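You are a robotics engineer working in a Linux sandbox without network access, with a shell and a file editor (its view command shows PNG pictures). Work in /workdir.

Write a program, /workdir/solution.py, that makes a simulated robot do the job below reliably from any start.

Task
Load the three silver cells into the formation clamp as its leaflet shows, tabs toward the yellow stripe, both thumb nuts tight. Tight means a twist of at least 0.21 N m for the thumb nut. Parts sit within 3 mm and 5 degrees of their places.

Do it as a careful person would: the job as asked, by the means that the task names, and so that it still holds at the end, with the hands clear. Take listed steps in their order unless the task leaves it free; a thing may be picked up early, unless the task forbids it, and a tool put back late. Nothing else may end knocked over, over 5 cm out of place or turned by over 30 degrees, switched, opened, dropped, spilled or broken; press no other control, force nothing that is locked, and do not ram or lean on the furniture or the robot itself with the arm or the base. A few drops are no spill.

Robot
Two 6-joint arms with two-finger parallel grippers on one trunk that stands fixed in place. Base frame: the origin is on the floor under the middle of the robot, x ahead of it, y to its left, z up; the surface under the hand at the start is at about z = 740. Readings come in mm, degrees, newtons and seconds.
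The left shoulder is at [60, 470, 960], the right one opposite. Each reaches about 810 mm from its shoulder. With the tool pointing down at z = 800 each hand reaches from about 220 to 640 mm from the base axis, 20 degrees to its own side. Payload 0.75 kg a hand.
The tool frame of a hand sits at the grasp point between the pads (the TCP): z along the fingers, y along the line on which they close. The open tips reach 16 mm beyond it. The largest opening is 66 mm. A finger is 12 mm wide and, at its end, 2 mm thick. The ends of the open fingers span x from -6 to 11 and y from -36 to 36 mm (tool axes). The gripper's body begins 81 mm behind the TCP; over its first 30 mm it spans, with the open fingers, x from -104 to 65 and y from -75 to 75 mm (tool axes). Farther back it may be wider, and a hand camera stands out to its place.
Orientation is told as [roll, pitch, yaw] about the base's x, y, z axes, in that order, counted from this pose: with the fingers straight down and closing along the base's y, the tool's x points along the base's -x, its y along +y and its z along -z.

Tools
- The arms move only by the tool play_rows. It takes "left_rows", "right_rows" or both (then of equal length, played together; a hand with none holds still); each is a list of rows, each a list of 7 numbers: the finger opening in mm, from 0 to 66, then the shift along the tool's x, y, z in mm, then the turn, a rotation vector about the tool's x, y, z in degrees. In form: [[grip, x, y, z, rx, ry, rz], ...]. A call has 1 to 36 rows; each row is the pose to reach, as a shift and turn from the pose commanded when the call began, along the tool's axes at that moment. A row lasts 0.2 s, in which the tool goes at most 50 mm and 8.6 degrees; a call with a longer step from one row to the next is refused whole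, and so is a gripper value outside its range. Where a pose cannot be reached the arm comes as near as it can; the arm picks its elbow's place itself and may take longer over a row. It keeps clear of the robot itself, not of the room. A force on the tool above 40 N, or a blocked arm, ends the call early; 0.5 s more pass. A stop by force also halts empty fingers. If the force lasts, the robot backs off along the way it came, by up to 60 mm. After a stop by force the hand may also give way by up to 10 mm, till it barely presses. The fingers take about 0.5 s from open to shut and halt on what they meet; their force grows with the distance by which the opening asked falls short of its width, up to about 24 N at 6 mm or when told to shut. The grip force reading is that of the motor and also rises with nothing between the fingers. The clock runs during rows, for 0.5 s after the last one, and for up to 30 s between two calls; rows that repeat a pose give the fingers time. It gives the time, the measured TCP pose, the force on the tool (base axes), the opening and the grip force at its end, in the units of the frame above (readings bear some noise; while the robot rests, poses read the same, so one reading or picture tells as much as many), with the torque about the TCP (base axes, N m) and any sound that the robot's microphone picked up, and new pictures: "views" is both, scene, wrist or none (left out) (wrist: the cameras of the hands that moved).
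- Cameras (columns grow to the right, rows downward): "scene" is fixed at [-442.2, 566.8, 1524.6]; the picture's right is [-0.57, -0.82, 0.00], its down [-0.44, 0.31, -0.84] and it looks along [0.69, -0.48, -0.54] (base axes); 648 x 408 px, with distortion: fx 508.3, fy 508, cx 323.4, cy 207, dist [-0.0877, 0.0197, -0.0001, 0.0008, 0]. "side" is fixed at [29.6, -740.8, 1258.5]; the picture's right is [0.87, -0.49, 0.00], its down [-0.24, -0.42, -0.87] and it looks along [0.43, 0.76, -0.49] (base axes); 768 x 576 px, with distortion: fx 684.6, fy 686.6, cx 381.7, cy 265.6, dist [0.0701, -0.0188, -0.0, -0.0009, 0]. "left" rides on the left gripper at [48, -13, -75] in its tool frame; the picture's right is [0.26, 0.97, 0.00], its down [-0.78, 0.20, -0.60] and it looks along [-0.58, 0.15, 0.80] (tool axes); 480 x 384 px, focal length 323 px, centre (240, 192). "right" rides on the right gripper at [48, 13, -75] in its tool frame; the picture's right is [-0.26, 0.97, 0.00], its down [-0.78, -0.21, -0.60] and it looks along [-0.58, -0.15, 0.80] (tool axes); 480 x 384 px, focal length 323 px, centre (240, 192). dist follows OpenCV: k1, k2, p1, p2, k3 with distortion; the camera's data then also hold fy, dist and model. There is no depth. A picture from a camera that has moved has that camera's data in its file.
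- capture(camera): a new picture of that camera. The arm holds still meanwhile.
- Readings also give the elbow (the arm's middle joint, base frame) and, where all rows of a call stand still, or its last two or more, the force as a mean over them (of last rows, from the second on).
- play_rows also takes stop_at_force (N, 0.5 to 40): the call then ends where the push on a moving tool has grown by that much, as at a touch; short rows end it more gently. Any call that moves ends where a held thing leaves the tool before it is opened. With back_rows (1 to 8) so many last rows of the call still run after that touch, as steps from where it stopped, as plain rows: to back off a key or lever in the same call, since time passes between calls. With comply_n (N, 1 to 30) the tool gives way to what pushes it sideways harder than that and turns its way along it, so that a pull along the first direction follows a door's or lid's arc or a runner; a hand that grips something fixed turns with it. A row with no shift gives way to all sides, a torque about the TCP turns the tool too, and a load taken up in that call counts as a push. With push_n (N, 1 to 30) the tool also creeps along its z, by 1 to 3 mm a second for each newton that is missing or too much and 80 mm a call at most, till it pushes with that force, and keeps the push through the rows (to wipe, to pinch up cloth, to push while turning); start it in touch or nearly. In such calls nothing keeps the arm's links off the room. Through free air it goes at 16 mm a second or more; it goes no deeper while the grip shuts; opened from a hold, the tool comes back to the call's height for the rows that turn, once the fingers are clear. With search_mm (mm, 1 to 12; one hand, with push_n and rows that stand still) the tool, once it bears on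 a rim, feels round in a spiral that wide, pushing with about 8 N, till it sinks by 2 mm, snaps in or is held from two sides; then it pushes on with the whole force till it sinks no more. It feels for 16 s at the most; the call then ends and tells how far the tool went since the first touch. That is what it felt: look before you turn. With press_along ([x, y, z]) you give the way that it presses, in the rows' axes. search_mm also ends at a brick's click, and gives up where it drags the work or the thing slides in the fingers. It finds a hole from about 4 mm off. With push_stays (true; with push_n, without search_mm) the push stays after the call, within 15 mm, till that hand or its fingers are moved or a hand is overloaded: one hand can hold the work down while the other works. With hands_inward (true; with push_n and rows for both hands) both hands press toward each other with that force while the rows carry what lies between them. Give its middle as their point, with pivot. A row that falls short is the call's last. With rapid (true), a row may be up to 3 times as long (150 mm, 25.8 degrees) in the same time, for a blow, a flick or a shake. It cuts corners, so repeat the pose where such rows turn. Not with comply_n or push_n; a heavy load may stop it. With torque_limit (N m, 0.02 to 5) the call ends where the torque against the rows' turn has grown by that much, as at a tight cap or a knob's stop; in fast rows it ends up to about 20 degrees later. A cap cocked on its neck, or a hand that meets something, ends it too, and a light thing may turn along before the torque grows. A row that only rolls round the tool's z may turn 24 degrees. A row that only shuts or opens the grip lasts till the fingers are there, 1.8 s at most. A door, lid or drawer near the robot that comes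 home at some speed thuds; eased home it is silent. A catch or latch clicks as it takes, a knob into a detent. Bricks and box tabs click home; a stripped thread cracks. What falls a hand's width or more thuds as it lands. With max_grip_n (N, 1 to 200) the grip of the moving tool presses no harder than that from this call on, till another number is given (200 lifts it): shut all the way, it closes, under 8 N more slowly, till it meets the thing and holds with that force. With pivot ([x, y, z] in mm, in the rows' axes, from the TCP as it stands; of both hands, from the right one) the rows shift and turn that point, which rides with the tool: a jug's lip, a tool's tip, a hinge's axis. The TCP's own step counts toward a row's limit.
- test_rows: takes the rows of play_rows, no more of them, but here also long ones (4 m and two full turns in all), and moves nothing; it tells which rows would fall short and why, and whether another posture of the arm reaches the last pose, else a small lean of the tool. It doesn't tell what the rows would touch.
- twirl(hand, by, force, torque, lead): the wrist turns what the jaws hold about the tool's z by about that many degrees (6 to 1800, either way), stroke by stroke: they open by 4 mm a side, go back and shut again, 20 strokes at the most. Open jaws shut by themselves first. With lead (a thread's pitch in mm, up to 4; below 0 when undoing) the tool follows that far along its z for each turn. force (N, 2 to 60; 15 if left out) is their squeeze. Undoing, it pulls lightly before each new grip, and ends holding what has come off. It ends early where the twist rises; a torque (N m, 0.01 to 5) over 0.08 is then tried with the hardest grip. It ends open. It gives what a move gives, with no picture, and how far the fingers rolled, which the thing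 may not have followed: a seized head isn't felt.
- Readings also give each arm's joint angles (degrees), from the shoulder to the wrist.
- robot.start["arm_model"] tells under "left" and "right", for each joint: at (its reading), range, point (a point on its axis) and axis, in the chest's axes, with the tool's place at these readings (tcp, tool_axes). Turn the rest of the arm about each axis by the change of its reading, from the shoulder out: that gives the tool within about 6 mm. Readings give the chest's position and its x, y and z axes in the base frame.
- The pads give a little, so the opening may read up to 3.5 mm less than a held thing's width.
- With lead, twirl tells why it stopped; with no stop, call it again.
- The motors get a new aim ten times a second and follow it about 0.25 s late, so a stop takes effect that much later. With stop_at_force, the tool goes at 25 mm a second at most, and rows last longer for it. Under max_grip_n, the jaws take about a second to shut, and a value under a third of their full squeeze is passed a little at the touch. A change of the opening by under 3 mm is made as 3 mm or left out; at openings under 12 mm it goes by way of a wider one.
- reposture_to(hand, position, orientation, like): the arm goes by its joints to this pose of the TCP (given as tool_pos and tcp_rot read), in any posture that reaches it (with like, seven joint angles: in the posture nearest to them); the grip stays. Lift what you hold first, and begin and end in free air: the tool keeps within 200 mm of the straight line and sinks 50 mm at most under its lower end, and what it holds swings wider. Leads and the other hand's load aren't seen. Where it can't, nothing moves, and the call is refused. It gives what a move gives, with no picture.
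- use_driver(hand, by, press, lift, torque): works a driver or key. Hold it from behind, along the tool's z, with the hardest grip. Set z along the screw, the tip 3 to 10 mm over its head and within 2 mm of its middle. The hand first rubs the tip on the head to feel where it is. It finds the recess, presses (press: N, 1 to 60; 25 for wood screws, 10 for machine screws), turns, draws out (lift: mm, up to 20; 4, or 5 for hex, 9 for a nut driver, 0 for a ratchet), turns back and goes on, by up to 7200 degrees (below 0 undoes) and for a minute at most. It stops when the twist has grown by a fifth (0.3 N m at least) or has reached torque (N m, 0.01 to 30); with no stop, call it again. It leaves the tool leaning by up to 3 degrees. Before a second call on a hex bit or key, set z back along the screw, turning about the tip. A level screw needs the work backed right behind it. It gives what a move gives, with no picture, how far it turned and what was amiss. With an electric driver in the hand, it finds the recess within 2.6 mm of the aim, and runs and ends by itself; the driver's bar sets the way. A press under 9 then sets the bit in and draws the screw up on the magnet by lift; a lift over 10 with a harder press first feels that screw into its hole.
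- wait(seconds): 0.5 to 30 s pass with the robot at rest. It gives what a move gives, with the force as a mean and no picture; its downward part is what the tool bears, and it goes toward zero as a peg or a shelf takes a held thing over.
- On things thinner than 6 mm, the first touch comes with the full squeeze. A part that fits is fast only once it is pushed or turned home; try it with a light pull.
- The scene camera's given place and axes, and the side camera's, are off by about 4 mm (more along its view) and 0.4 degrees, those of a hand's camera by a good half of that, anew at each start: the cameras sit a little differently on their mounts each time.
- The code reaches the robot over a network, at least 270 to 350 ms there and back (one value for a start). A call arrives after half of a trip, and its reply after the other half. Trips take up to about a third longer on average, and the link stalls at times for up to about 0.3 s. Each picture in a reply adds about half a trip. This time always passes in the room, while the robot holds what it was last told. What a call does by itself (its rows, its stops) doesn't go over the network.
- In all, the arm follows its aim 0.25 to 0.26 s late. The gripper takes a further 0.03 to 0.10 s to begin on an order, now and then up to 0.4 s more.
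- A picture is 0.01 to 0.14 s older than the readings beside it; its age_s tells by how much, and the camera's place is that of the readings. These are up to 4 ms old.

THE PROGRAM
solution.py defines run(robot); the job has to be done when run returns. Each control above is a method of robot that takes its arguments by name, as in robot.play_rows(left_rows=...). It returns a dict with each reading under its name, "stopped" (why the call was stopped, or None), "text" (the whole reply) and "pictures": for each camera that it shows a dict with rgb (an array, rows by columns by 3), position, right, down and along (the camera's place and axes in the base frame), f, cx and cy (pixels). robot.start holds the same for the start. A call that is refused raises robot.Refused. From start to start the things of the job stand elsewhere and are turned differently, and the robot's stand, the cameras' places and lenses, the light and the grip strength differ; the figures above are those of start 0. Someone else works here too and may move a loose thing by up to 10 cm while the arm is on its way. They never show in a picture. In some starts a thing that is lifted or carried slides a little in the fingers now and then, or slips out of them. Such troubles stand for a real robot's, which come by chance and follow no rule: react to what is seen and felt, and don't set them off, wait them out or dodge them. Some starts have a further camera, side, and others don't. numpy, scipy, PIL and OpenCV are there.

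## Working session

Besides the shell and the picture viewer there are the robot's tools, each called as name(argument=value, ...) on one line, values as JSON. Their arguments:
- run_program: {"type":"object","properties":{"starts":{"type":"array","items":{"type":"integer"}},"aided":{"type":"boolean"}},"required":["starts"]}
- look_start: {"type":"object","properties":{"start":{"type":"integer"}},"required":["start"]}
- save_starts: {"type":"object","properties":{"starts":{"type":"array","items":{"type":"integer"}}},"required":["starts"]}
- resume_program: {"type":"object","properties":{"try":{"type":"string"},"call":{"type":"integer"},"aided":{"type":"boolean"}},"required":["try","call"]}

Start 0 reads:
time_s: 0.0
left_tool_pos: [327.1, 134.9, 1050.8]
left_tcp_rot: [1.0, 0.7, -0.2]
left_wrist_force: [-1.2, -0.5, 0.0]
left_wrist_torque: [-0.07, -0.01, -0.01]
left_gripper_width: 66.1
left_grip_force: 0.0
left_joint angles: [51.4, 14.6, 0.0, 72.5, 0.0, 94.2, 51.1]
left_elbow: [142.9, 365.8, 1235.1]
right_tool_pos: [314.0, -161.4, 1072.2]
right_tcp_rot: [-0.8, 0.7, 0.2]
right_wrist_force: [0.8, -0.8, 0.4]
right_wrist_torque: [-0.05, 0.01, 0.01]
right_gripper_width: 66.1
right_grip_force: 0.1
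right_joint angles: [50.5, 8.8, 0.0, 76.5, 0.1, 95.8, 50.3]
right_elbow: [127.0, -389.0, 1247.0]
chest position: [-0.0, -0.0, 960.1]
chest axes: [[1.0, 0.0, 0.0], [0.0, 1.0, 0.0], [0.0, 0.0, 1.0]]
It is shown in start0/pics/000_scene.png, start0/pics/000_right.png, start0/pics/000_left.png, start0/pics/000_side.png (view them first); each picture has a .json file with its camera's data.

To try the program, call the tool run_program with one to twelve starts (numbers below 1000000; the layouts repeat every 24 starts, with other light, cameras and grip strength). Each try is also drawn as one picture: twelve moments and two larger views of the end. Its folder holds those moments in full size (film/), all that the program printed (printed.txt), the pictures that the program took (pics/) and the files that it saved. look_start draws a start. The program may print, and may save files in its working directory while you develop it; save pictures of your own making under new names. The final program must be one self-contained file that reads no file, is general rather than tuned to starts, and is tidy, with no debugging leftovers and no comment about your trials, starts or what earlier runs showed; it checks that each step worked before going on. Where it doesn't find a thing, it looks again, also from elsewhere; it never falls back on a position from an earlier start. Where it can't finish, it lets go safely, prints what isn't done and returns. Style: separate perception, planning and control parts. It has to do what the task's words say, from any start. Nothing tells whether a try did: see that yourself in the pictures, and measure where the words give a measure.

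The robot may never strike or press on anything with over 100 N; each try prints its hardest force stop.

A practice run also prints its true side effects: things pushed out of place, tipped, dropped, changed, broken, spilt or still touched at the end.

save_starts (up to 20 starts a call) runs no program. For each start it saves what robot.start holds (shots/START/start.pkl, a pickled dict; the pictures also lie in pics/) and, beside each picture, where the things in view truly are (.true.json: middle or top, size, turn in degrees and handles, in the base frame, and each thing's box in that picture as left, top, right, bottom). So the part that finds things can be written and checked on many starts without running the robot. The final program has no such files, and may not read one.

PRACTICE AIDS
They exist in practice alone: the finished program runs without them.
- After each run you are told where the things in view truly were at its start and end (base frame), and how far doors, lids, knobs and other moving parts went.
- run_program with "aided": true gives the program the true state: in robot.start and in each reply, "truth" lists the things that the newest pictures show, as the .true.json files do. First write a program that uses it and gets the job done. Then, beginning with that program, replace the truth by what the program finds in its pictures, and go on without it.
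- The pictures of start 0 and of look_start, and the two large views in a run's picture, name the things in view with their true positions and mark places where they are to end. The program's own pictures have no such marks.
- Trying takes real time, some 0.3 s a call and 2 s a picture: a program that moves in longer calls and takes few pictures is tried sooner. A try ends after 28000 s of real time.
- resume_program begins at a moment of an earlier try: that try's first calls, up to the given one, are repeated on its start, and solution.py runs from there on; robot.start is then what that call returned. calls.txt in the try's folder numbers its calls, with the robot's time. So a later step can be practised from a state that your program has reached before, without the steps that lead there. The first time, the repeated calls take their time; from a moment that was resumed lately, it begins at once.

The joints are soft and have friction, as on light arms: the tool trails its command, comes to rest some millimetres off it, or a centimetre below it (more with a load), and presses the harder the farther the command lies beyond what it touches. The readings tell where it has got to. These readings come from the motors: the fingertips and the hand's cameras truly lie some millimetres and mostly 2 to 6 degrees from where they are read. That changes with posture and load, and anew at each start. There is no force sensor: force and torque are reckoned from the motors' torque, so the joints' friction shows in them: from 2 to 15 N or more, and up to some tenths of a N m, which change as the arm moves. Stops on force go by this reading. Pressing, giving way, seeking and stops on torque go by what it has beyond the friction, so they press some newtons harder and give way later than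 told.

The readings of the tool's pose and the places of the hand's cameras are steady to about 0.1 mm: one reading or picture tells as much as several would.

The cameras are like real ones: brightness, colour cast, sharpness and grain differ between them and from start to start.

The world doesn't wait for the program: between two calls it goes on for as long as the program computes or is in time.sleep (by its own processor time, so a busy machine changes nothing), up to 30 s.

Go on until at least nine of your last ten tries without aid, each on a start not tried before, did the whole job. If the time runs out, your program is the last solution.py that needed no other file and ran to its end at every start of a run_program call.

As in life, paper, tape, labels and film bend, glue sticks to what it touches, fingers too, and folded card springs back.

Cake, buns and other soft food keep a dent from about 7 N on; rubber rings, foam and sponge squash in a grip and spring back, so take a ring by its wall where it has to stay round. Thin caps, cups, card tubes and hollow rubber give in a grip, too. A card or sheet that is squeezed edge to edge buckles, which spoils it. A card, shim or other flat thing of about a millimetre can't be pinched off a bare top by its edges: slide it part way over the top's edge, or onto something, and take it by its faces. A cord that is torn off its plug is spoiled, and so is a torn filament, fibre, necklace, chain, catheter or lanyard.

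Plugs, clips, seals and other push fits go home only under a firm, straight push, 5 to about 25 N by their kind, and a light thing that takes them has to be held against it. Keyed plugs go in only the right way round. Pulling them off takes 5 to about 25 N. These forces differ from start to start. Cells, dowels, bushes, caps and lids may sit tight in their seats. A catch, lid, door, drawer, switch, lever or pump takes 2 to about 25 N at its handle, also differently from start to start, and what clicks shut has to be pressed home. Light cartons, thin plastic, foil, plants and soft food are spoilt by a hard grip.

```bash
cd /workdir; ls -laR . | head -50; nproc; free -g; python3 -c "import cv2, numpy, scipy; print(cv2.__version__, numpy.__version__, scipy.__version__)"
```

```text
.:
total 16
drwxr-xr-x  4 agent agent 4096 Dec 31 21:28 .
drwxr-xr-x 22 root  root  4096 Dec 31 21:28 ..
drwxr-xr-x  2 agent agent 4096 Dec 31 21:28 pics
drwxr-xr-x  3 agent agent 4096 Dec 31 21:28 start0

./pics:
total 8
drwxr-xr-x 2 agent agent 4096 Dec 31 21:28 .
drwxr-xr-x 4 agent agent 4096 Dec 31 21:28 ..

./start0:
total 12
drwxr-xr-x 3 agent agent 4096 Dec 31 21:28 .
drwxr-xr-x 4 agent agent 4096 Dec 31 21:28 ..
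drwxr-xr-x 2 agent agent 4096 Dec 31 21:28 pics

./start0/pics:
total 1592
drwxr-xr-x 2 agent agent   4096 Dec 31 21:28 .
drwxr-xr-x 3 agent agent   4096 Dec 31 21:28 ..
-rw-r--r-- 1 agent agent    194 Jan  1  1970 000_left.json
-rw-r--r-- 1 agent agent 285631 Jan  1  1970 000_left.png
-rw-r--r-- 1 agent agent    198 Jan  1  1970 000_right.json
-rw-r--r-- 1 agent agent 258668 Jan  1  1970 000_right.png
-rw-r--r-- 1 agent agent    276 Jan  1  1970 000_scene.json
-rw-r--r-- 1 agent agent 361648 Jan  1  1970 000_scene.png
-rw-r--r-- 1 agent agent    273 Jan  1  1970 000_side.json
-rw-r--r-- 1 agent agent 691269 Jan  1  1970 000_side.png
2
               total        used        free      shared  buff/cache   available
Mem:               3           0           3           0           0           3
Swap:              0           0           0
4.12.0 2.3.5 1.16.1
```

View /workdir/start0/pics/000_scene.png

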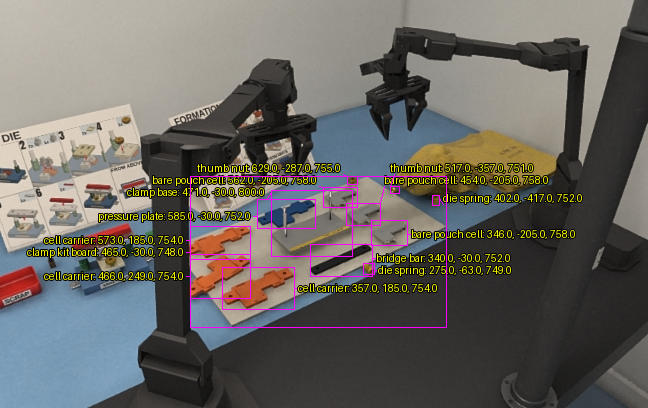

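View /workdir/start0/pics/000_side.png

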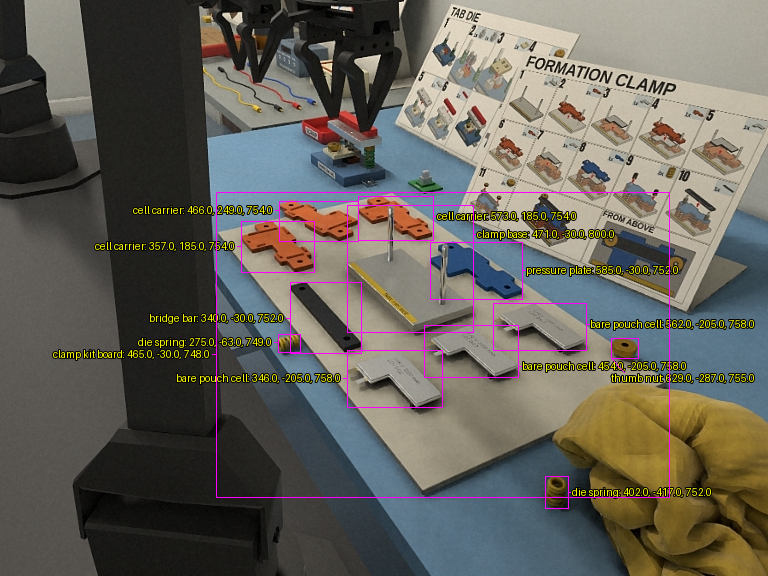

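View /workdir/start0/pics/000_left.png

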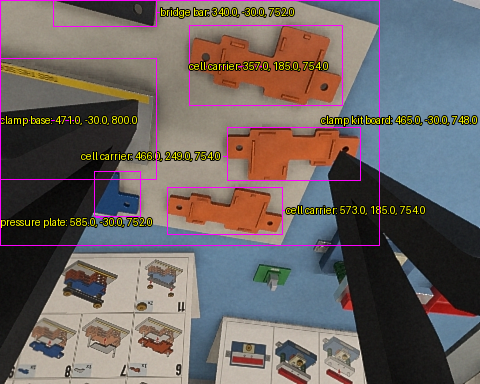

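View /workdir/start0/pics/000_right.png

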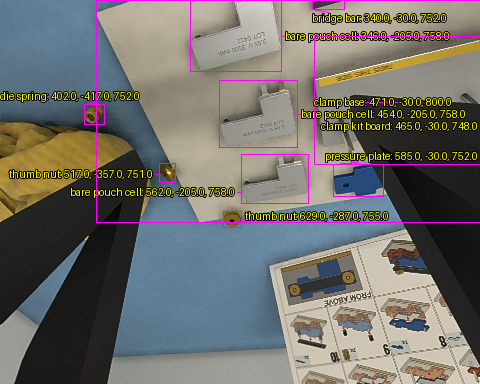

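save_starts(starts=[0,1,2,3,4,5,6,7,8,9,10,11])

```text
shots/0: start.pkl, pics/000_scene.true.json, pics/000_right.true.json, pics/000_left.true.json, pics/000_side.true.json
shots/1: start.pkl, pics/000_scene.true.json, pics/000_right.true.json, pics/000_left.true.json, pics/000_side.true.json
shots/2: start.pkl, pics/000_scene.true.json, pics/000_right.true.json, pics/000_left.true.json, pics/000_side.true.json
shots/3: start.pkl, pics/000_scene.true.json, pics/000_right.true.json, pics/000_left.true.json, pics/000_side.true.json
shots/4: start.pkl, pics/000_scene.true.json, pics/000_right.true.json, pics/000_left.true.json, pics/000_side.true.json
shots/5: start.pkl, pics/000_scene.true.json, pics/000_right.true.json, pics/000_left.true.json, pics/000_side.true.json
shots/6: start.pkl, pics/000_scene.true.json, pics/000_right.true.json, pics/000_left.true.json, pics/000_side.true.json
shots/7: start.pkl, pics/000_scene.true.json, pics/000_right.true.json, pics/000_left.true.json, pics/000_side.true.json
shots/8: start.pkl, pics/000_scene.true.json, pics/000_right.true.json, pics/000_left.true.json, pics/000_side.true.json
shots/9: start.pkl, pics/000_scene.true.json, pics/000_right.true.json, pics/000_left.true.json, pics/000_side.true.json
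shots/10: start.pkl, pics/000_scene.true.json, pics/000_right.true.json, pics/000_left.true.json, pics/000_side.true.json
shots/11: start.pkl, pics/000_scene.true.json, pics/000_right.true.json, pics/000_left.true.json, pics/000_side.true.json
```

```bash
cd /workdir; cat start0/pics/*.json; ls -R shots | head -40
```

```text
{"position": [281.0, 121.1, 1125.5], "right": [-0.2517, 0.9675, 0.0214], "down": [0.7844, 0.1911, 0.59], "along": [0.5668, 0.1652, -0.8072], "f": 322.7, "cx": 240.0, "cy": 192.0, "age_s": 0.048}{"position": [267.4, -148.5, 1148.6], "right": [0.2523, 0.9675, -0.0165], "down": [0.7846, -0.1946, 0.5887], "along": [0.5663, -0.1615, -0.8082], "f": 322.7, "cx": 240.0, "cy": 192.0, "age_s": 0.03}{"position": [-442.2, 566.8, 1524.6], "right": [-0.5716, -0.8205, 0.0], "down": [-0.4396, 0.3062, -0.8444], "along": [0.6929, -0.4827, -0.5357], "f": 508.3, "cx": 323.4, "cy": 207.0, "fy": 508.0, "dist": [-0.0877, 0.0197, -0.0001, 0.0008, 0], "model": "radial", "age_s": 0.02}{"position": [29.6, -740.8, 1258.5], "right": [0.8702, -0.4928, 0.0], "down": [-0.2397, -0.4232, -0.8738], "along": [0.4306, 0.7603, -0.4863], "f": 684.6, "cx": 381.7, "cy": 265.6, "fy": 686.6, "dist": [0.0701, -0.0188, -0.0, -0.0009, 0], "model": "radial", "age_s": 0.046}shots:
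0
1
10
11
2
3
4
5
6
7
8
9

shots/0:
pics
start.pkl

shots/0/pics:
000_left.json
000_left.png
000_left.true.json
000_right.json
000_right.png
000_right.true.json
000_scene.json
000_scene.png
000_scene.true.json
000_side.json
000_side.png
000_side.true.json

shots/1:
pics
start.pkl

shots/1/pics:
000_left.json
000_left.png
000_left.true.json
```

save_starts(starts=[12,13,14,15,16,17,18,19,20,21,22,23])

```text
shots/12: start.pkl, pics/000_scene.true.json, pics/000_right.true.json, pics/000_left.true.json, pics/000_side.true.json
shots/13: start.pkl, pics/000_scene.true.json, pics/000_right.true.json, pics/000_left.true.json, pics/000_side.true.json
shots/14: start.pkl, pics/000_scene.true.json, pics/000_right.true.json, pics/000_left.true.json, pics/000_side.true.json
shots/15: start.pkl, pics/000_scene.true.json, pics/000_right.true.json, pics/000_left.true.json, pics/000_side.true.json
shots/16: start.pkl, pics/000_scene.true.json, pics/000_right.true.json, pics/000_left.true.json, pics/000_side.true.json
shots/17: start.pkl, pics/000_scene.true.json, pics/000_right.true.json, pics/000_left.true.json, pics/000_side.true.json
shots/18: start.pkl, pics/000_scene.true.json, pics/000_right.true.json, pics/000_left.true.json, pics/000_side.true.json
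shots/19: start.pkl, pics/000_scene.true.json, pics/000_right.true.json, pics/000_left.true.json, pics/000_side.true.json
shots/20: start.pkl, pics/000_scene.true.json, pics/000_right.true.json, pics/000_left.true.json, pics/000_side.true.json
shots/21: start.pkl, pics/000_scene.true.json, pics/000_right.true.json, pics/000_left.true.json, pics/000_side.true.json
shots/22: start.pkl, pics/000_scene.true.json, pics/000_right.true.json, pics/000_left.true.json, pics/000_side.true.json
shots/23: start.pkl, pics/000_scene.true.json, pics/000_right.true.json, pics/000_left.true.json, pics/000_side.true.json
```

```bash
cd /workdir; cat shots/0/pics/000_side.true.json; echo; python3 -c "
import pickle
d=pickle.load(open('shots/0/start.pkl','rb'))
for k,v in d.items():
    if k=='pictures':
        for c,p in v.items(): print(c,{a:(b if a!='rgb' else b.shape) for a,b in p.items()})
    else: print(k,':',v)
"
```

```text
{"time_s": 0.0, "things": [{"name": "cell carrier", "centre": [357.0, 185.0, 754.0], "size": [172.0, 76.0, 11.0], "yaw": -90.0, "tilt": 0, "foot_top_z": [748.0, 759.0], "box": [241, 221, 314, 272]}, {"name": "bare pouch cell", "centre": [346.0, -205.0, 758.0], "size": [98.0, 74.0, 4.0], "yaw": -90.0, "tilt": 0, "foot_top_z": [756.0, 760.0], "box": [347, 350, 442, 407]}, {"name": "cell carrier", "centre": [466.0, 249.0, 754.0], "size": [172.0, 76.0, 11.0], "yaw": 103.0, "tilt": 0, "foot_top_z": [748.0, 759.0], "box": [279, 201, 358, 241]}, {"name": "bare pouch cell", "centre": [454.0, -205.0, 758.0], "size": [98.0, 74.0, 4.0], "yaw": -90.0, "tilt": 0, "foot_top_z": [756.0, 760.0], "box": [424, 325, 518, 377]}, {"name": "cell carrier", "centre": [573.0, 185.0, 754.0], "size": [172.0, 76.0, 11.0], "yaw": -90.0, "tilt": 0, "foot_top_z": [748.0, 759.0], "box": [358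, 196, 433, 240]}, {"name": "bare pouch cell", "centre": [562.0, -205.0, 758.0], "size": [98.0, 74.0, 4.0], "yaw": -90.0, "tilt": 0, "foot_top_z": [756.0, 760.0], "box": [493, 303, 586, 350]}, {"name": "pressure plate", "centre": [585.0, -30.0, 752.0], "size": [172.0, 76.0, 8.0], "yaw": -90.0, "tilt": 0, "foot_top_z": [748.0, 756.0], "box": [430, 242, 522, 299]}, {"name": "die spring", "centre": [275.0, -63.0, 749.0], "size": [18.0, 17.0, 25.0], "yaw": 88.0, "tilt": 90, "foot_top_z": [736.0, 761.0], "box": [278, 334, 300, 352]}, {"name": "die spring", "centre": [402.0, -417.0, 752.0], "size": [18.0, 17.0, 25.0], "yaw": -169.0, "tilt": 0, "foot_top_z": [740.0, 765.0], "box": [545, 476, 568, 508]}, {"name": "bridge bar", "centre": [340.0, -30.0, 752.0], "size": [172.0, 24.0, 8.0], "yaw": -90.0, "tilt": 0, "foot_top_z": [748.0, 756.0], "box": [290, 282, 361, 353]}, {"name": "thumb nut", "centre": [517.0, -357.0, 751.0], "size": [30.0, 30.0, 14.0], "yaw": 28.0, "tilt": 40, "foot_top_z": [732.0, 770.0]}, {"name": "thumb nut", "centre": [629.0, -287.0, 755.0], "size": [30.0, 30.0, 14.0], "yaw": 179.0, "tilt": 0, "foot_top_z": [748.0, 762.0], "box": [611, 338, 638, 358]}, {"name": "clamp base", "centre": [471.0, -30.0, 800.0], "size": [190.0, 96.0, 104.0], "yaw": -90.0, "tilt": 0, "foot_top_z": [748.0, 852.0], "box": [347, 205, 473, 332]}, {"name": "clamp kit board", "centre": [465.0, -30.0, 748.0], "size": [640.0, 340.0, 16.0], "yaw": -90.0, "tilt": 0, "foot_top_z": [740.0, 756.0], "box": [216, 192, 669, 497]}]}
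stopped : None
text : time_s: 0.0
left_tool_pos: [327.1, 134.9, 1050.8]
left_tcp_rot: [1.0, 0.7, -0.2]
left_wrist_force: [-1.2, -0.5, 0.0]
left_wrist_torque: [-0.07, -0.01, -0.01]
left_gripper_width: 66.1
left_grip_force: 0.0
left_joint angles: [51.4, 14.6, 0.0, 72.5, 0.0, 94.2, 51.1]
left_elbow: [142.9, 365.8, 1235.1]
right_tool_pos: [314.0, -161.4, 1072.2]
right_tcp_rot: [-0.8, 0.7, 0.2]
right_wrist_force: [0.8, -0.8, 0.4]
right_wrist_torque: [-0.05, 0.01, 0.01]
right_gripper_width: 66.1
right_grip_force: 0.1
right_joint angles: [50.5, 8.8, 0.0, 76.5, 0.1, 95.8, 50.3]
right_elbow: [127.0, -389.0, 1247.0]
chest position: [-0.0, -0.0, 960.1]
chest axes: [[1.0, 0.0, 0.0], [0.0, 1.0, 0.0], [0.0, 0.0, 1.0]]
time_s : 0.0
left_tool_pos : [327.1, 134.9, 1050.8]
left_tcp_rot : [1.0, 0.7, -0.2]
left_wrist_force : [-1.2, -0.5, 0.0]
left_wrist_torque : [-0.07, -0.01, -0.01]
left_gripper_width : 66.1
left_grip_force : 0.0
left_joint angles : [51.4, 14.6, 0.0, 72.5, 0.0, 94.2, 51.1]
left_elbow : [142.9, 365.8, 1235.1]
right_tool_pos : [314.0, -161.4, 1072.2]
right_tcp_rot : [-0.8, 0.7, 0.2]
right_wrist_force : [0.8, -0.8, 0.4]
right_wrist_torque : [-0.05, 0.01, 0.01]
right_gripper_width : 66.1
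right_grip_force : 0.1
right_joint angles : [50.5, 8.8, 0.0, 76.5, 0.1, 95.8, 50.3]
right_elbow : [127.0, -389.0, 1247.0]
chest position : [-0.0, -0.0, 960.1]
chest axes : [[1.0, 0.0, 0.0], [0.0, 1.0, 0.0], [0.0, 0.0, 1.0]]
scene {'position': array([-442.2,  566.8, 1524.6]), 'right': array([-0.5716, -0.8205,  0.    ]), 'down': array([-0.4396,  0.3062, -0.8444]), 'along': array([ 0.6929, -0.4827, -0.5357]), 'f': 508.3, 'cx': 323.4, 'cy': 207.0, 'fy': 508.0, 'dist': array([-0.0877,  0.0197, -0.0001,  0.0008,  0.    ]), 'model': 'radial', 'age_s': 0.02, 'rgb': (408, 648, 3)}
right {'position': array([ 267.4, -148.5, 1148.6]), 'right': array([ 0.2523,  0.9675, -0.0165]), 'down': array([ 0.7846, -0.1946,  0.5887]), 'along': array([ 0.5663, -0.1615, -0.8082]), 'f': 322.7, 'cx': 240.0, 'cy': 192.0, 'age_s': 0.03, 'rgb': (384, 480, 3)}
left {'position': array([ 281. ,  121.1, 1125.5]), 'right': array([-0.2517,  0.9675,  0.0214]), 'down': array([0.7844, 0.1911, 0.59  ]), 'along': array([ 0.5668,  0.1652, -0.8072]), 'f': 322.7, 'cx': 240.0, 'cy': 192.0, 'age_s': 0.048, 'rgb': (384, 480, 3)}
side {'position': array([  29.6, -740.8, 1258.5]), 'right': array([ 0.8702, -0.4928,  0.    ]), 'down': array([-0.2397, -0.4232, -0.8738]), 'along': array([ 0.4306,  0.7603, -0.4863]), 'f': 684.6, 'cx': 381.7, 'cy': 265.6, 'fy': 686.6, 'dist': array([ 0.0701, -0.0188, -0.    , -0.0009,  0.    ]), 'model': 'radial', 'age_s': 0.046, 'rgb': (576, 768, 3)}
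arm_model : {'left': {'at': [51.45, 14.59, 0.01, 72.51, -0.01, 94.17, 51.15], 'range': [[-175.0, 175.0], [-104.0, 70.0], [0.0, 0.0], [2.0, 178.0], [-175.0, 175.0], [-105.0, 126.0], [-175.0, 175.0]], 'point': [[60.0, 470.0, -48.1], [60.0, 470.0, 0.0], [60.0, 470.0, 0.0], [143.0, 365.8, 275.3], [267.5, 209.6, 285.4], [329.8, 131.5, 290.5], [328.3, 133.3, 185.8]], 'axis': [[0.0, 0.0, -1.0], [0.782, 0.6232, 0.0], [0.0, 0.0, 0.0], [0.782, 0.6232, 0.0], [-0.6224, 0.781, -0.0505], [0.782, 0.6232, 0.0002], [0.0136, -0.0175, 0.9998]], 'slides': [False, False, False, False, False, False, False], 'tcp': [327.1, 135.0, 90.8], 'tool_axes': [[-0.9999, 0.0043, 0.0129], [0.0045, 0.9998, 0.0175], [-0.0128, 0.0175, -0.9998]]}, 'right': {'at': [50.51, 8.77, 0.01, 76.54, 0.08, 95.83, 50.26], 'range': [[-175.0, 175.0], [-104.0, 70.0], [0.0, 0.0], [2.0, 178.0], [-175.0, 175.0], [-105.0, 126.0], [-175.0, 175.0]], 'point': [[60.0, -470.0, -48.0], [60.0, -470.0, 0.0], [60.0, -470.0, 0.0], [126.5, -389.3, 287.4], [253.3, -235.4, 303.8], [316.6, -158.5, 312.0], [315.2, -160.0, 207.2]], 'axis': [[0.0, 0.0, 1.0], [-0.7718, 0.6359, 0.0], [0.0, 0.0, 0.0], [-0.7718, 0.6359, 0.0], [0.6338, 0.7692, 0.0818], [-0.7718, 0.6358, 0.0015], [-0.0137, -0.0143, -0.9998]], 'slides': [False, False, False, False, False, False, False], 'tcp': [314.0, -161.4, 112.3], 'tool_axes': [[-0.9999, -0.0037, 0.013], [-0.0039, 0.9999, -0.0143], [-0.0129, -0.0143, -0.9998]]}}
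```

View /workdir/shots/0/pics/000_side.png

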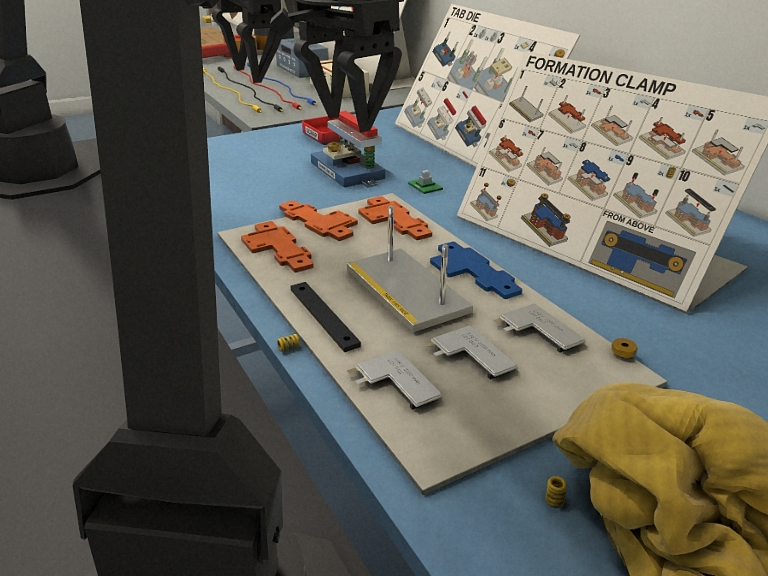

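```bash
cd /workdir; cat > dump.py <<'E'
import json,glob,pickle,sys
def things(s):
    out={}
    for f in glob.glob(f'shots/{s}/pics/*.true.json'):
        for t in json.load(open(f))['things']:
            out[(t['name'],tuple(t['centre']))]=t
    return sorted(out.values(),key=lambda t:t['name'])
if __name__=='__main__':
  for s in map(int,sys.argv[1:]):
    d=pickle.load(open(f'shots/{s}/start.pkl','rb'))
    print('==',s,list(d['pictures']),d['left_tool_pos'],d['right_tool_pos'],d['chest position'])
    last=None
    for t in things(s):
        n=t['name'].split()[-1]
        if n!=last: print(('\n' if last else '')+'  '+n+':',end='')
        last=n
        print(' (%d,%d,%d y%d%s)'%(*t['centre'],t['yaw'],' t%d'%t['tilt'] if t['tilt'] else ''),end='')
    print()
E
python3 dump.py 1 2 3 4 5 6 7
```

```text
== 1 ['scene', 'right', 'left', 'side'] [348.9, 53.5, 996.5] [364.3, -280.1, 1077.9] [0.1, -0.1, 960.1]
  cell: (396,-305,758 y-90) (504,-305,758 y-90) (612,-305,758 y-90)
  bar: (371,-111,752 y-124)
  carrier: (392,146,754 y117) (515,85,754 y-90) (623,85,754 y-90)
  base: (521,-130,800 y-90)
  board: (515,-130,748 y-90)
  spring: (346,-425,760 y-170) (449,-220,760 y-71)
  plate: (635,-130,752 y-90)
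  nut: (606,-389,755 y-4) (455,-443,755 y4)
== 2 ['scene', 'right', 'left', 'side'] [346.8, 64.5, 1008.7] [336.5, -248.6, 1034.7] [0.1, 0.0, 960.0]
  cell: (346,-305,758 y-90) (454,-305,758 y-90) (562,-305,758 y-90)
  bar: (345,-150,752 y81)
  carrier: (294,162,754 y-97) (465,85,754 y-90) (573,85,754 y-90)
  base: (471,-130,800 y-90)
  board: (465,-130,748 y-90)
  spring: (283,-411,752 y-71) (397,-502,752 y-127)
  nut: (592,350,795 y-90)
  plate: (585,-130,752 y-90)
  bar: (643,350,836 y-90)
  nut: (456,-408,755 y-152) (614,-397,755 y-73)
== 3 ['scene', 'right', 'left', 'side'] [327.1, 134.2, 993.8] [313.3, -164.8, 1080.4] [-0.0, 0.0, 960.0]
  cell: (346,-205,758 y-90) (454,-205,758 y-90) (562,-205,758 y-90)
  bar: (290,-9,750 y-90 t31)
  carrier: (357,185,754 y-90) (465,185,754 y-90) (573,185,754 y-90)
  base: (471,-30,800 y-90)
  board: (465,-30,748 y-90)
  spring: (282,-219,752 y85) (475,-360,752 y4)
  plate: (585,-30,752 y-90)
  nut: (398,-331,755 y-12) (520,-295,755 y173)
== 4 ['scene', 'right', 'left', 'side'] [280.6, 70.0, 1064.2] [301.8, -183.5, 1080.1] [-0.1, 0.0, 960.1]
  cell: (346,-255,758 y-90) (454,-255,758 y-90) (562,-255,758 y-90)
  bar: (382,-99,752 y-90)
  carrier: (357,135,754 y-90) (465,135,754 y-90) (595,207,754 y88)
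  base: (471,-80,800 y-90)
  board: (465,-80,748 y-90)
  spring: (280,-227,752 y79) (634,-280,760 y3)
  plate: (585,-80,752 y-90)
  nut: (545,-413,748 y6 t8) (543,-347,755 y148)
== 5 ['scene', 'right', 'left', 'side'] [335.3, 112.1, 1037.9] [320.3, -150.5, 1056.4] [0.1, -0.1, 959.9]
  cell: (346,-205,758 y-90) (454,-205,758 y-90) (562,-205,758 y-90)
  bar: (305,-37,752 y-76)
  carrier: (357,185,754 y-90) (465,185,754 y-90) (573,185,754 y-90)
  base: (471,-30,800 y-90)
  board: (465,-30,748 y-90)
  spring: (308,-328,760 y113) (585,-379,752 y-132)
  plate: (585,-30,752 y-90)
  nut: (442,-314,755 y-142) (641,-256,752 y-26 t48)
== 6 ['scene', 'right', 'left', 'side'] [332.5, 118.4, 988.4] [456.6, -343.7, 1007.8] [-0.0, -0.0, 960.2]
  cell: (296,-255,758 y-90) (404,-255,758 y-90) (512,-255,758 y-90)
  bar: (290,-80,752 y-90)
  carrier: (296,175,754 y-85) (415,135,754 y-90) (553,156,754 y-99)
  base: (421,-80,800 y-90)
  board: (415,-80,748 y-90)
  leaflet: (744,-175,873 y-92)
  spring: (348,-82,760 y-31) (439,-348,760 y-10)
  plate: (535,-80,752 y-90)
  nut: (306,-386,755 y95) (448,-394,755 y34)
  t-shirt:Traceback (most recent call last):
  File "/workdir/dump.py", line 17, in <module>
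    print(' (%d,%d,%d y%d%s)'%(*t['centre'],t['yaw'],' t%d'%t['tilt'] if t['tilt'] else ''),end='')
                                            ~^^^^^^^
KeyError: 'yaw'
```

```bash
cd /workdir; python3 -c "
import cv2,numpy as np
ims=[cv2.imread(f'shots/{s}/pics/000_scene.png') for s in range(1,7)]
print([i.shape for i in ims])
ims=[cv2.resize(i,(648,408)) for i in ims]
cv2.imwrite('pics/m.png',np.vstack([np.hstack(ims[i:i+2]) for i in (0,2,4)]))
"
```

```text
[(408, 648, 3), (408, 648, 3), (408, 648, 3), (408, 648, 3), (408, 648, 3), (408, 648, 3)]
```

View /workdir/pics/m.png

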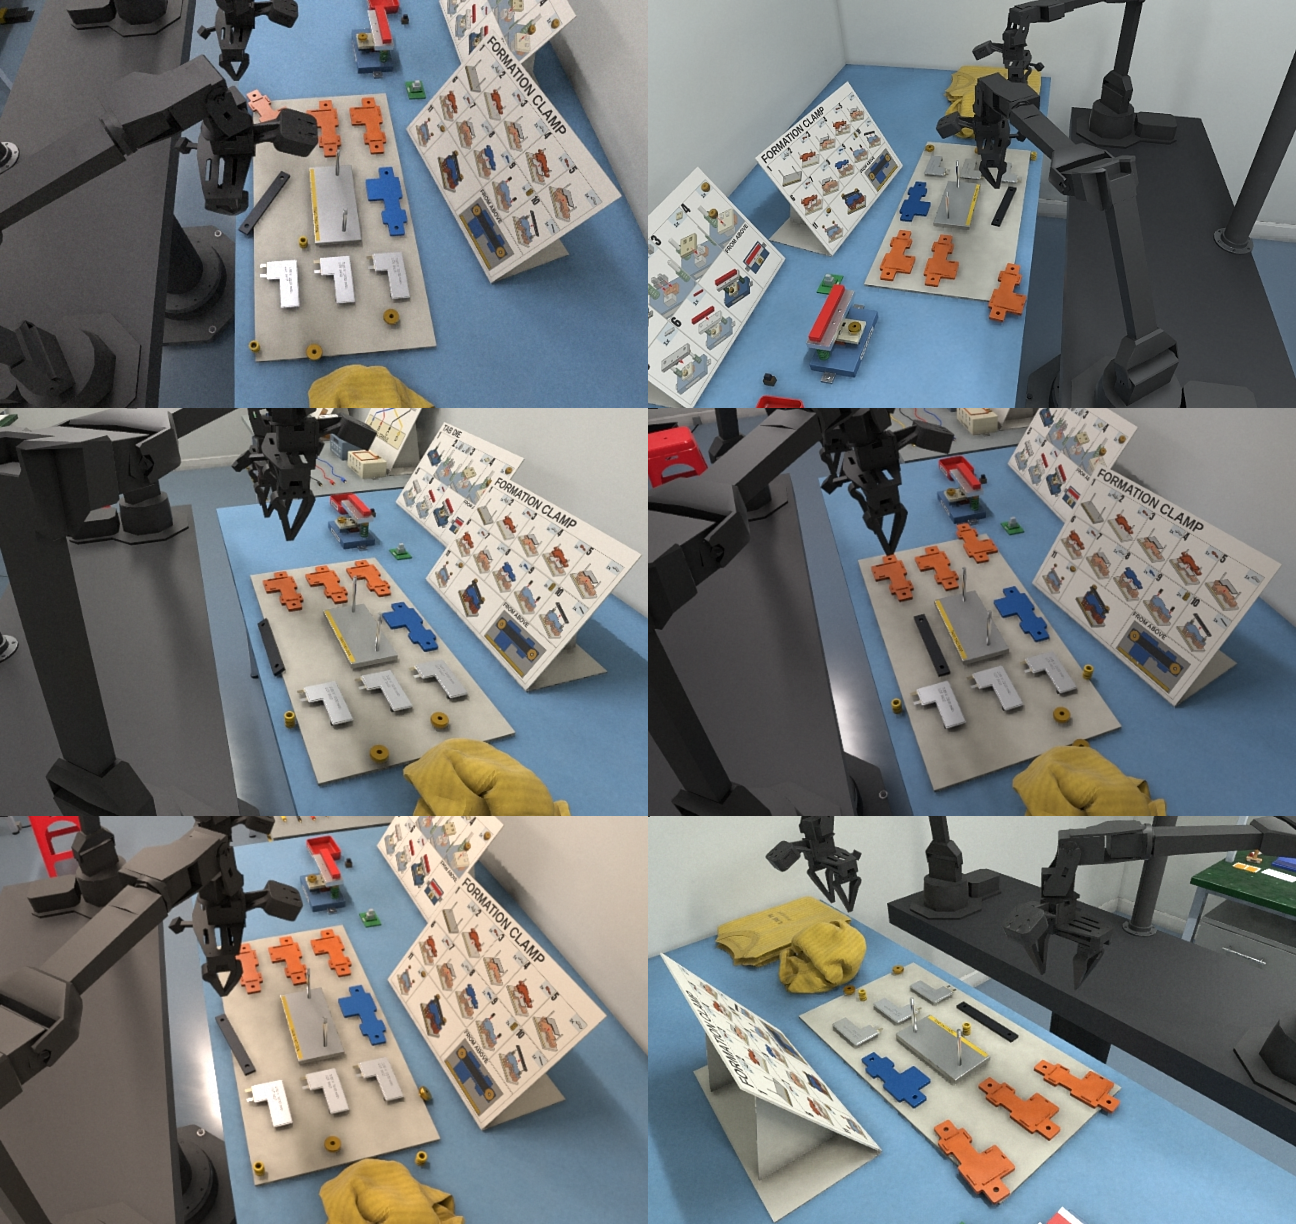

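```bash
cd /workdir; cat > dump.py <<'E'
import json,glob,pickle,sys
N={'cell carrier':'car','bare pouch cell':'cell','pressure plate':'plate','die spring':'spr','bridge bar':'bar','thumb nut':'nut','clamp base':'base'}
def things(s):
    out={}
    for f in glob.glob(f'shots/{s}/pics/*.true.json'):
        for t in json.load(open(f))['things']:
            out[(t['name'],tuple(t.get('centre',t.get('top',[0]))))]=t
    return sorted(out.values(),key=lambda t:t['name'])
if __name__=='__main__':
  others={}
  for s in map(int,sys.argv[1:]):
    d=pickle.load(open(f'shots/{s}/start.pkl','rb'))
    T=things(s)
    b=[t for t in T if t['name']=='clamp base'][0]
    print(s,'side' if 'side' in d['pictures'] else '-','base',b['centre'][:2],b['yaw'],end=' ')
    bx,by=b['centre'][:2]
    nom={'cell':[(-125,-175),(-17,-175),(91,-175)],'car':[(-114,215),(-6,215),(102,215)],'plate':[(114,0)],'bar':[(-131,0)]}
    for t in T:
        if t['name'] not in N: others.setdefault(t['name'],(s,t.get('centre'),t.get('size'))); continue
        n=N[t['name']]
        if n=='base': continue
        if any(abs(t['centre'][0]-bx-a)<2 and abs(t['centre'][1]-by-c)<2 for a,c in nom.get(n,[])) and t['yaw']==-90 and not t['tilt']: continue
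        print(n+'(%d,%d,%d y%d%s)'%(*t['centre'],t['yaw'],' T%d'%t['tilt'] if t['tilt'] else ''),end=' ')
    print()
  for k,v in others.items(): print(k,v)
E
python3 dump.py $(seq 0 23)
```

```text
0 side base [471.0, -30.0] -90.0 car(466,249,754 y103) spr(275,-63,749 y88 T90) spr(402,-417,752 y-169) nut(517,-357,751 y28 T40) nut(629,-287,755 y179) 
1 side base [521.0, -130.0] -90.0 bar(371,-111,752 y-124) car(392,146,754 y117) spr(346,-425,760 y-170) spr(449,-220,760 y-71) nut(606,-389,755 y-4) nut(455,-443,755 y4) 
2 side base [471.0, -130.0] -90.0 bar(345,-150,752 y81) car(294,162,754 y-97) spr(283,-411,752 y-71) spr(397,-502,752 y-127) nut(456,-408,755 y-152) nut(614,-397,755 y-73) 
3 side base [471.0, -30.0] -90.0 bar(290,-9,750 y-90 T31) spr(282,-219,752 y85) spr(475,-360,752 y4) nut(398,-331,755 y-12) nut(520,-295,755 y173) 
4 side base [471.0, -80.0] -90.0 bar(382,-99,752 y-90) car(595,207,754 y88) spr(280,-227,752 y79) spr(634,-280,760 y3) nut(545,-413,748 y6 T8) nut(543,-347,755 y148) 
5 side base [471.0, -30.0] -90.0 bar(305,-37,752 y-76) spr(308,-328,760 y113) spr(585,-379,752 y-132) nut(442,-314,755 y-142) nut(641,-256,752 y-26 T48) 
6 side base [421.0, -80.0] -90.0 car(296,175,754 y-85) car(553,156,754 y-99) spr(348,-82,760 y-31) spr(439,-348,760 y-10) nut(306,-386,755 y95) nut(448,-394,755 y34) 
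7 side base [471.0, -80.0] -90.0 car(328,179,754 y-55) car(581,138,754 y92) spr(331,-389,760 y-62) spr(471,-414,752 y-26) nut(625,-471,747 y-127) nut(386,-133,755 y45) 
8 side base [471.0, -30.0] -90.0 car(624,190,754 y89) spr(280,-34,752 y-63) spr(655,-243,749 y-89 T90) nut(644,-323,750 y161 T34) nut(582,-338,755 y-155) 
9 side base [521.0, -130.0] -90.0 bar(410,-155,752 y88) car(404,157,754 y-92) spr(326,-381,749 y-89 T90) spr(430,-383,760 y173) nut(534,-442,755 y-151) nut(679,-340,755 y-91) 
10 side base [471.0, -30.0] -90.0 bar(327,-37,752 y126) spr(281,-260,752 y-175) spr(351,-332,760 y-66) nut(419,-356,752 y178 T46) nut(534,-321,755 y86) 
11 side base [471.0, -30.0] -90.0 spr(335,-339,760 y-123) spr(398,-117,760 y74) nut(469,-335,755 y178) nut(594,-342,755 y-25) 
12 side base [421.0, -80.0] -90.0 car(571,157,754 y-84) spr(231,-85,752 y-167) spr(594,-313,752 y149) plate(576,-104,752 y-88) nut(397,-386,755 y31) nut(496,-375,755 y163) 
13 side base [421.0, -30.0] -90.0 bar(320,0,752 y106) car(562,239,754 y77) spr(295,-312,760 y-90) spr(328,-329,760 y-91) plate(535,22,752 y92) nut(502,-350,755 y-89) nut(593,-354,748 y69 T10) 
14 side base [421.0, -30.0] -90.0 bar(306,-1,752 y-93) car(422,178,754 y85) spr(294,-291,760 y105) spr(403,-340,760 y88) nut(543,-355,752 y170 T49) nut(535,-303,755 y-175) 
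15 side base [471.0, -130.0] -90.0 bar(341,-99,752 y-126) car(341,173,754 y66) spr(283,-323,752 y-73) spr(650,-249,752 y-165) plate(625,-106,752 y92) nut(627,-388,755 y17) nut(498,-446,755 y-76) 
16 side base [521.0, -130.0] -90.0 car(367,126,754 y105) spr(333,-208,752 y-148) spr(625,-394,760 y-150) nut(674,-387,755 y135) nut(537,-457,751 y13 T41) 
17 side base [471.0, -30.0] -90.0 bar(337,-59,752 y-113) spr(298,-327,760 y97) spr(458,-307,760 y79) nut(641,-268,752 y-36 T44) nut(434,-357,751 y116 T41) 
18 side base [471.0, -30.0] -90.0 bar(287,-37,750 y97 T15) car(596,180,754 y-106) spr(336,-362,752 y35) spr(402,-349,760 y-87) nut(643,-240,751 y-10 T38) nut(569,-339,755 y128) 
19 side base [471.0, 20.0] -90.0 bar(289,40,750 y-83 T17) spr(380,35,760 y42) spr(662,-295,749 y95 T90) nut(463,-282,755 y-152) nut(392,-52,755 y102) 
20 side base [471.0, -130.0] -90.0 bar(354,-159,752 y114) car(339,181,754 y67) car(579,166,754 y73) spr(280,-411,752 y-125) spr(584,-449,760 y-18) nut(487,-387,755 y9) nut(645,-375,748 y-108 T10) 
21 side base [471.0, -30.0] -90.0 car(340,206,754 y77) car(469,276,754 y-81) spr(377,-30,760 y94) spr(387,-298,760 y149) nut(631,-331,755 y-122) nut(559,-317,755 y-160) 
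22 side base [471.0, -130.0] -90.0 car(314,169,754 y96) car(490,163,754 y90) car(587,63,754 y87) spr(298,-379,760 y139) spr(606,-431,760 y28) nut(643,-380,751 y77 T37) nut(556,-444,755 y-138) 
23 side base [471.0, -130.0] -90.0 car(306,136,754 y89) car(427,166,754 y75) spr(301,-89,760 y179) spr(387,-429,760 y126) nut(552,-389,755 y-72) nut(629,-526,747 y-73) 
clamp kit board (0, [465.0, -30.0, 748.0], [640.0, 340.0, 16.0])
knurled nut (2, [592.0, 350.0, 795.0], [26.0, 26.0, 14.0])
stop bar (2, [643.0, 350.0, 836.0], [136.0, 22.0, 14.0])
clamp leaflet (6, [744.0, -175.0, 873.0], [420.0, 193.0, 265.0])
work t-shirt (6, [434.0, -544.0, 786.0], None)
keeper plate (22, [610.0, 350.0, 784.0], [52.0, 61.0, 8.0])
```

```bash
mkdir -p /workdir/dev; cd /workdir; cat > dev/lib0.py <<'E'
import numpy as np, pickle, cv2, time
from scipy.spatial.transform import Rotation as Rot
R0=np.diag([-1.,1.,-1.])
def rpy2R(r): return Rot.from_euler('xyz',r,degrees=True).as_matrix()@R0
def R2rpy(R): return Rot.from_matrix(R@R0).as_euler('xyz',degrees=True)
LOG=[]
class A:
    def __init__(s,robot): s.r=robot; s.last=dict(robot.start); s.grip={'left':66,'right':66}
    def note(s,tag,res):
        s.last.update({k:v for k,v in res.items()})
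        LOG.append((tag,res)); return res
    def pose(s,h): return np.array(s.last[h+'_tool_pos'],float),rpy2R(s.last[h+'_tcp_rot'])
    def rows(s,h,p,R,step=40,astep=7,hold=1,grip=None):
        p0,Rc=s.pose(h)
        if grip is not None: s.grip[h]=grip
        d=Rc.T@(np.array(p,float)-p0); w=Rot.from_matrix(Rc.T@R).as_rotvec(degrees=True)
        n=int(max(1,np.ceil(np.linalg.norm(d)/step),np.ceil(np.linalg.norm(w)/astep)))
        rows=[[float(s.grip[h]),*(d*i/n).tolist(),*(w*i/n).tolist()] for i in range(1,n+1)]
        return rows+[rows[-1]]*hold
    def go(s,h,p,rpy,tag='',step=40,astep=7,hold=1,grip=None,**kw):
        R=rpy2R(rpy) if np.ndim(rpy)==1 else rpy
        res=s.r.play_rows(**{h+'_rows':s.rows(h,p,R,step,astep,hold,grip)},**kw)
        s.note(tag,res)
        print(tag,h,np.round(p,1),'->',res[h+'_tool_pos'],res[h+'_tcp_rot'],'F',res[h+'_wrist_force'],'w',res[h+'_gripper_width'],res['stopped'])
        return res
    def cap(s,c,tag=''):
        res=s.r.capture(camera=c); res=dict(res); 
        for k,v in s.last.items():
            if k not in res: res[k]=v
        LOG.append((tag,res)); return res['pictures'][c]
    def save(s): pickle.dump(LOG,open('log.pkl','wb'))
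E
cat dev/lib0.py > solution.py; cat >> solution.py <<'E'
def run(robot):
    a=A(robot)
    try:
        r=a.go('right',[560,-200,1010],[0,-25,0],'leaf1',views='wrist'); print(r['text']); print(list(r))
        a.go('right',[640,-200,980],[0,-25,0],'leaf2',views='wrist')
        a.go('right',[640,-120,980],[0,-25,0],'leaf3',views='wrist')
        a.go('right',[640,-40,980],[0,-25,0],'leaf4',views='wrist')
        a.go('right',[620,-200,900],[0,-25,0],'leaf5',views='wrist')
        a.go('right',[620,-120,920],[0,-25,0],'leaf6',views='wrist')
        a.go('right',[620,-40,920],[0,-25,0],'leaf7',views='wrist')
        r=robot.capture(camera='side'); print(r['text'],list(r))
    finally: a.save()
E
```

```text
(no output)
```

run_program(starts=[0], aided=true)

```text
start 0: the program ran to its end; ended at 13 s after 8 calls; force stops 0; side effects: none; picture: runs/003_start0/film.png
truly, at the start (base frame, mm): cell carrier middle [357.0, 185.0, 754.0], turned -90.0 degrees; bare pouch cell middle [346.0, -205.0, 758.0], turned -90.0 degrees; cell carrier middle [466.0, 249.0, 754.0], turned 103.0 degrees; bare pouch cell middle [454.0, -205.0, 758.0], turned -90.0 degrees; cell carrier middle [573.0, 185.0, 754.0], turned -90.0 degrees; bare pouch cell middle [562.0, -205.0, 758.0], turned -90.0 degrees; pressure plate middle [585.0, -30.0, 752.0], turned -90.0 degrees; die spring middle [275.0, -63.0, 749.0], turned 88.0 degrees; die spring middle [402.0, -417.0, 752.0], turned -169.0 degrees; bridge bar middle [340.0, -30.0, 752.0], turned -90.0 degrees; thumb nut middle [517.0, -357.0, 751.0], turned 28.0 degrees; thumb nut middle [629.0, -287.0, 755.0], turned 179.0 degrees; clamp base middle [471.0, -30.0, 800.0], turned -90.0 degrees; clamp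 kit board middle [465.0, -30.0, 748.0], turned -90.0 degrees
truly, at the end (base frame, mm): cell carrier middle [357.0, 185.0, 754.0], turned -90.0 degrees; bare pouch cell middle [346.0, -205.0, 758.0], turned -90.0 degrees; cell carrier middle [466.0, 249.0, 754.0], turned 103.0 degrees; bare pouch cell middle [454.0, -205.0, 758.0], turned -90.0 degrees; cell carrier middle [573.0, 185.0, 754.0], turned -90.0 degrees; bare pouch cell middle [562.0, -205.0, 758.0], turned -90.0 degrees; pressure plate middle [585.0, -30.0, 752.0], turned -90.0 degrees; die spring middle [275.0, -63.0, 749.0], turned 88.0 degrees; die spring middle [402.0, -417.0, 752.0], turned -169.0 degrees; bridge bar middle [340.0, -30.0, 752.0], turned -90.0 degrees; thumb nut middle [517.0, -357.0, 751.0], turned 28.0 degrees; thumb nut middle [629.0, -287.0, 755.0], turned 179.0 degrees; clamp base middle [471.0, -30.0, 800.0], turned -90.0 degrees; clamp leaflet middle [827.0, -31.0, 873.0], turned -77.0 degrees; clamp kit board middle [465.0, -30.0, 748.0], turned -90.0 degrees; work t-shirt middle [484.0, -494.0, 786.0], its own corners (two of the hem, then the upper outer ends) [[442.0, -591.0, 742.0], [460.0, -560.0, 741.0], [523.0, -591.0, 770.0], [510.0, -589.0, 744.0]], the middle of its top edge [506.0, -435.0, 819.0], 12% lying open
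leaf1 right [ 560 -200 1010] -> [556.3, -200.7, 1008.4] [0.2, -24.2, -0.2] F [-10.4, -6.2, -2.9] w 66.1 None
time_s: 2.4
left_tool_pos: [327.4, 134.5, 1050.6]
left_tcp_rot: [0.9, 0.6, -0.2]
left_wrist_force: [3.9, -5.2, 2.8]
left_wrist_torque: [0.12, 0.05, 0.02]
left_gripper_width: 66.1
left_grip_force: 0.0
left_joint angles: [51.4, 14.6, 0.0, 72.5, 0.0, 94.0, 51.1]
left_elbow: [142.9, 365.8, 1235.1]
right_tool_pos: [556.3, -200.7, 1008.4]
right_tcp_rot: [0.2, -24.2, -0.2]
right_wrist_force: [-10.4, -6.2, -2.9]
right_wrist_torque: [-0.12, 0.11, -0.13]
right_gripper_width: 66.1
right_grip_force: 0.1
right_joint angles: [33.0, 28.2, 0.0, 62.8, -13.7, 68.8, 35.7]
right_elbow: [223.0, -364.0, 1196.1]
right joints allow a turn about the tool's z of: [140.0, -210.0]
chest position: [-0.0, -0.0, 960.1]
chest axes: [[1.0, 0.0, 0.0], [0.0, 1.0, 0.0], [0.0, 0.0, 1.0]]
['stopped', 'text', 'time_s', 'left_tool_pos', 'left_tcp_rot', 'left_wrist_force', 'left_wrist_torque', 'left_gripper_width', 'left_grip_force', 'left_joint angles', 'left_elbow', 'right_tool_pos', 'right_tcp_rot', 'right_wrist_force', 'right_wrist_torque', 'right_gripper_width', 'right_grip_force', 'right_joint angles', 'right_elbow', "right joints allow a turn about the tool's z of", 'chest position', 'chest axes', 'truth', 'pictures']
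leaf2 right [ 640 -200  980] -> [642.5, -199.1, 977.4] [-0.1, -24.7, 0.0] F [-17.0, -8.7, -3.2] w 66.1 None
leaf3 right [ 640 -120  980] -> [643.8, -193.4, 979.4] [0.1, -25.0, -0.2] F [-8.9, -5.7, -2.3] w 66.1 None
leaf4 right [640 -40 980] -> [643.3, -191.9, 980.8] [0.1, -25.2, -0.1] F [-8.6, -4.9, -0.6] w 66.1 None
leaf5 right [ 620 -200  900] -> [621.1, -199.0, 887.9] [-0.4, -24.6, 0.2] F [17.9, 9.8, -1.7] w 66.1 None
leaf6 right [ 620 -120  920] -> [615.9, -121.0, 927.4] [-0.3, -24.9, 0.5] F [-4.2, -4.2, 1.0] w 66.1 None
leaf7 right [620 -40 920] -> [617.3, -119.9, 926.3] [-0.1, -25.2, 0.4] F [1.3, 0.5, -0.1] w 66.1 None
taken ['stopped', 'text', 'taken', 'truth', 'pictures']
```

```bash
cd /workdir; ls -R runs/003_start0; cat runs/003_start0/calls.txt; python3 -c "
import pickle
L=pickle.load(open('runs/003_start0/log.pkl','rb'))
print(L[2][1]['text'][:300]); print(L[2][1]['text'][-600:])
import cv2,numpy as np
ims=[cv2.resize(cv2.rotate(L[i][1]['pictures']['right']['rgb'][:,:,::-1],cv2.ROTATE_180),None,fx=1.5,fy=1.5,interpolation=cv2.INTER_CUBIC) for i in (0,1,4,5)]
cv2.imwrite('pics/m.png',np.vstack([np.hstack(ims[i:i+2]) for i in (0,2)]))
"
```

```text
runs/003_start0:
calls.txt
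film
film.png
log.pkl
pics
printed.txt
solution.py

runs/003_start0/film:
00_0s.png
01_0s.png
02_6s.png
03_6s.png
04_6s.png
05_6s.png
06_11s.png
07_11s.png
08_11s.png
09_11s.png
10_13s.png
11_13s.png

runs/003_start0/pics:
000_left.json
000_left.png
000_right.json
000_right.png
000_scene.json
000_scene.png
000_side.json
000_side.png
001_right.json
001_right.png
002_right.json
002_right.png
003_right.json
003_right.png
005_right.json
005_right.png
006_right.json
006_right.png
007_right.json
007_right.png
009_right.json
009_right.png
010_side.json
010_side.png
1 2.4 s play_rows
2 4.2 s play_rows
3 5.6 s play_rows
4 6.8 s play_rows
5 8.8 s play_rows
6 10.9 s play_rows
7 12.2 s play_rows
8 12.7 s capture
time_s: 5.6
left_tool_pos: [327.4, 134.6, 1050.5]
left_tcp_rot: [0.9, 0.7, -0.2]
left_wrist_force: [3.0, -4.3, 2.9]
left_wrist_torque: [0.14, 0.03, 0.0]
left_gripper_width: 66.1
left_grip_force: 0.1
left_joint angles: [51.4, 14.6, 0.0, 72.6, 0.0, 94.0, 51.1]
left_elbow: [142.9, 365.8, 1235.1]
right_
235.1]
right_tool_pos: [643.8, -193.4, 979.4]
right_tcp_rot: [0.1, -25.0, -0.2]
right_wrist_force: [-8.9, -5.7, -2.3]
right_wrist_torque: [0.16, -0.07, -0.01]
right_gripper_width: 66.1
right_grip_force: 0.1
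right_joint angles: [29.0, 56.9, 0.0, 16.5, -11.8, 84.7, 27.9]
right_elbow: [307.9, -332.0, 1074.2]
right hand out of reach, approached as far as the arm can: row 1 (row 1: the arm is stretched; short by 33.0 mm and 0.0 degrees)
right joints allow a turn about the tool's z of: [140.0, -200.0]
chest position: [-0.0, -0.0, 960.1]
chest axes: [[1.0, 0.0, 0.0], [0.0, 1.0, 0.0], [0.0, 0.0, 1.0]]
```

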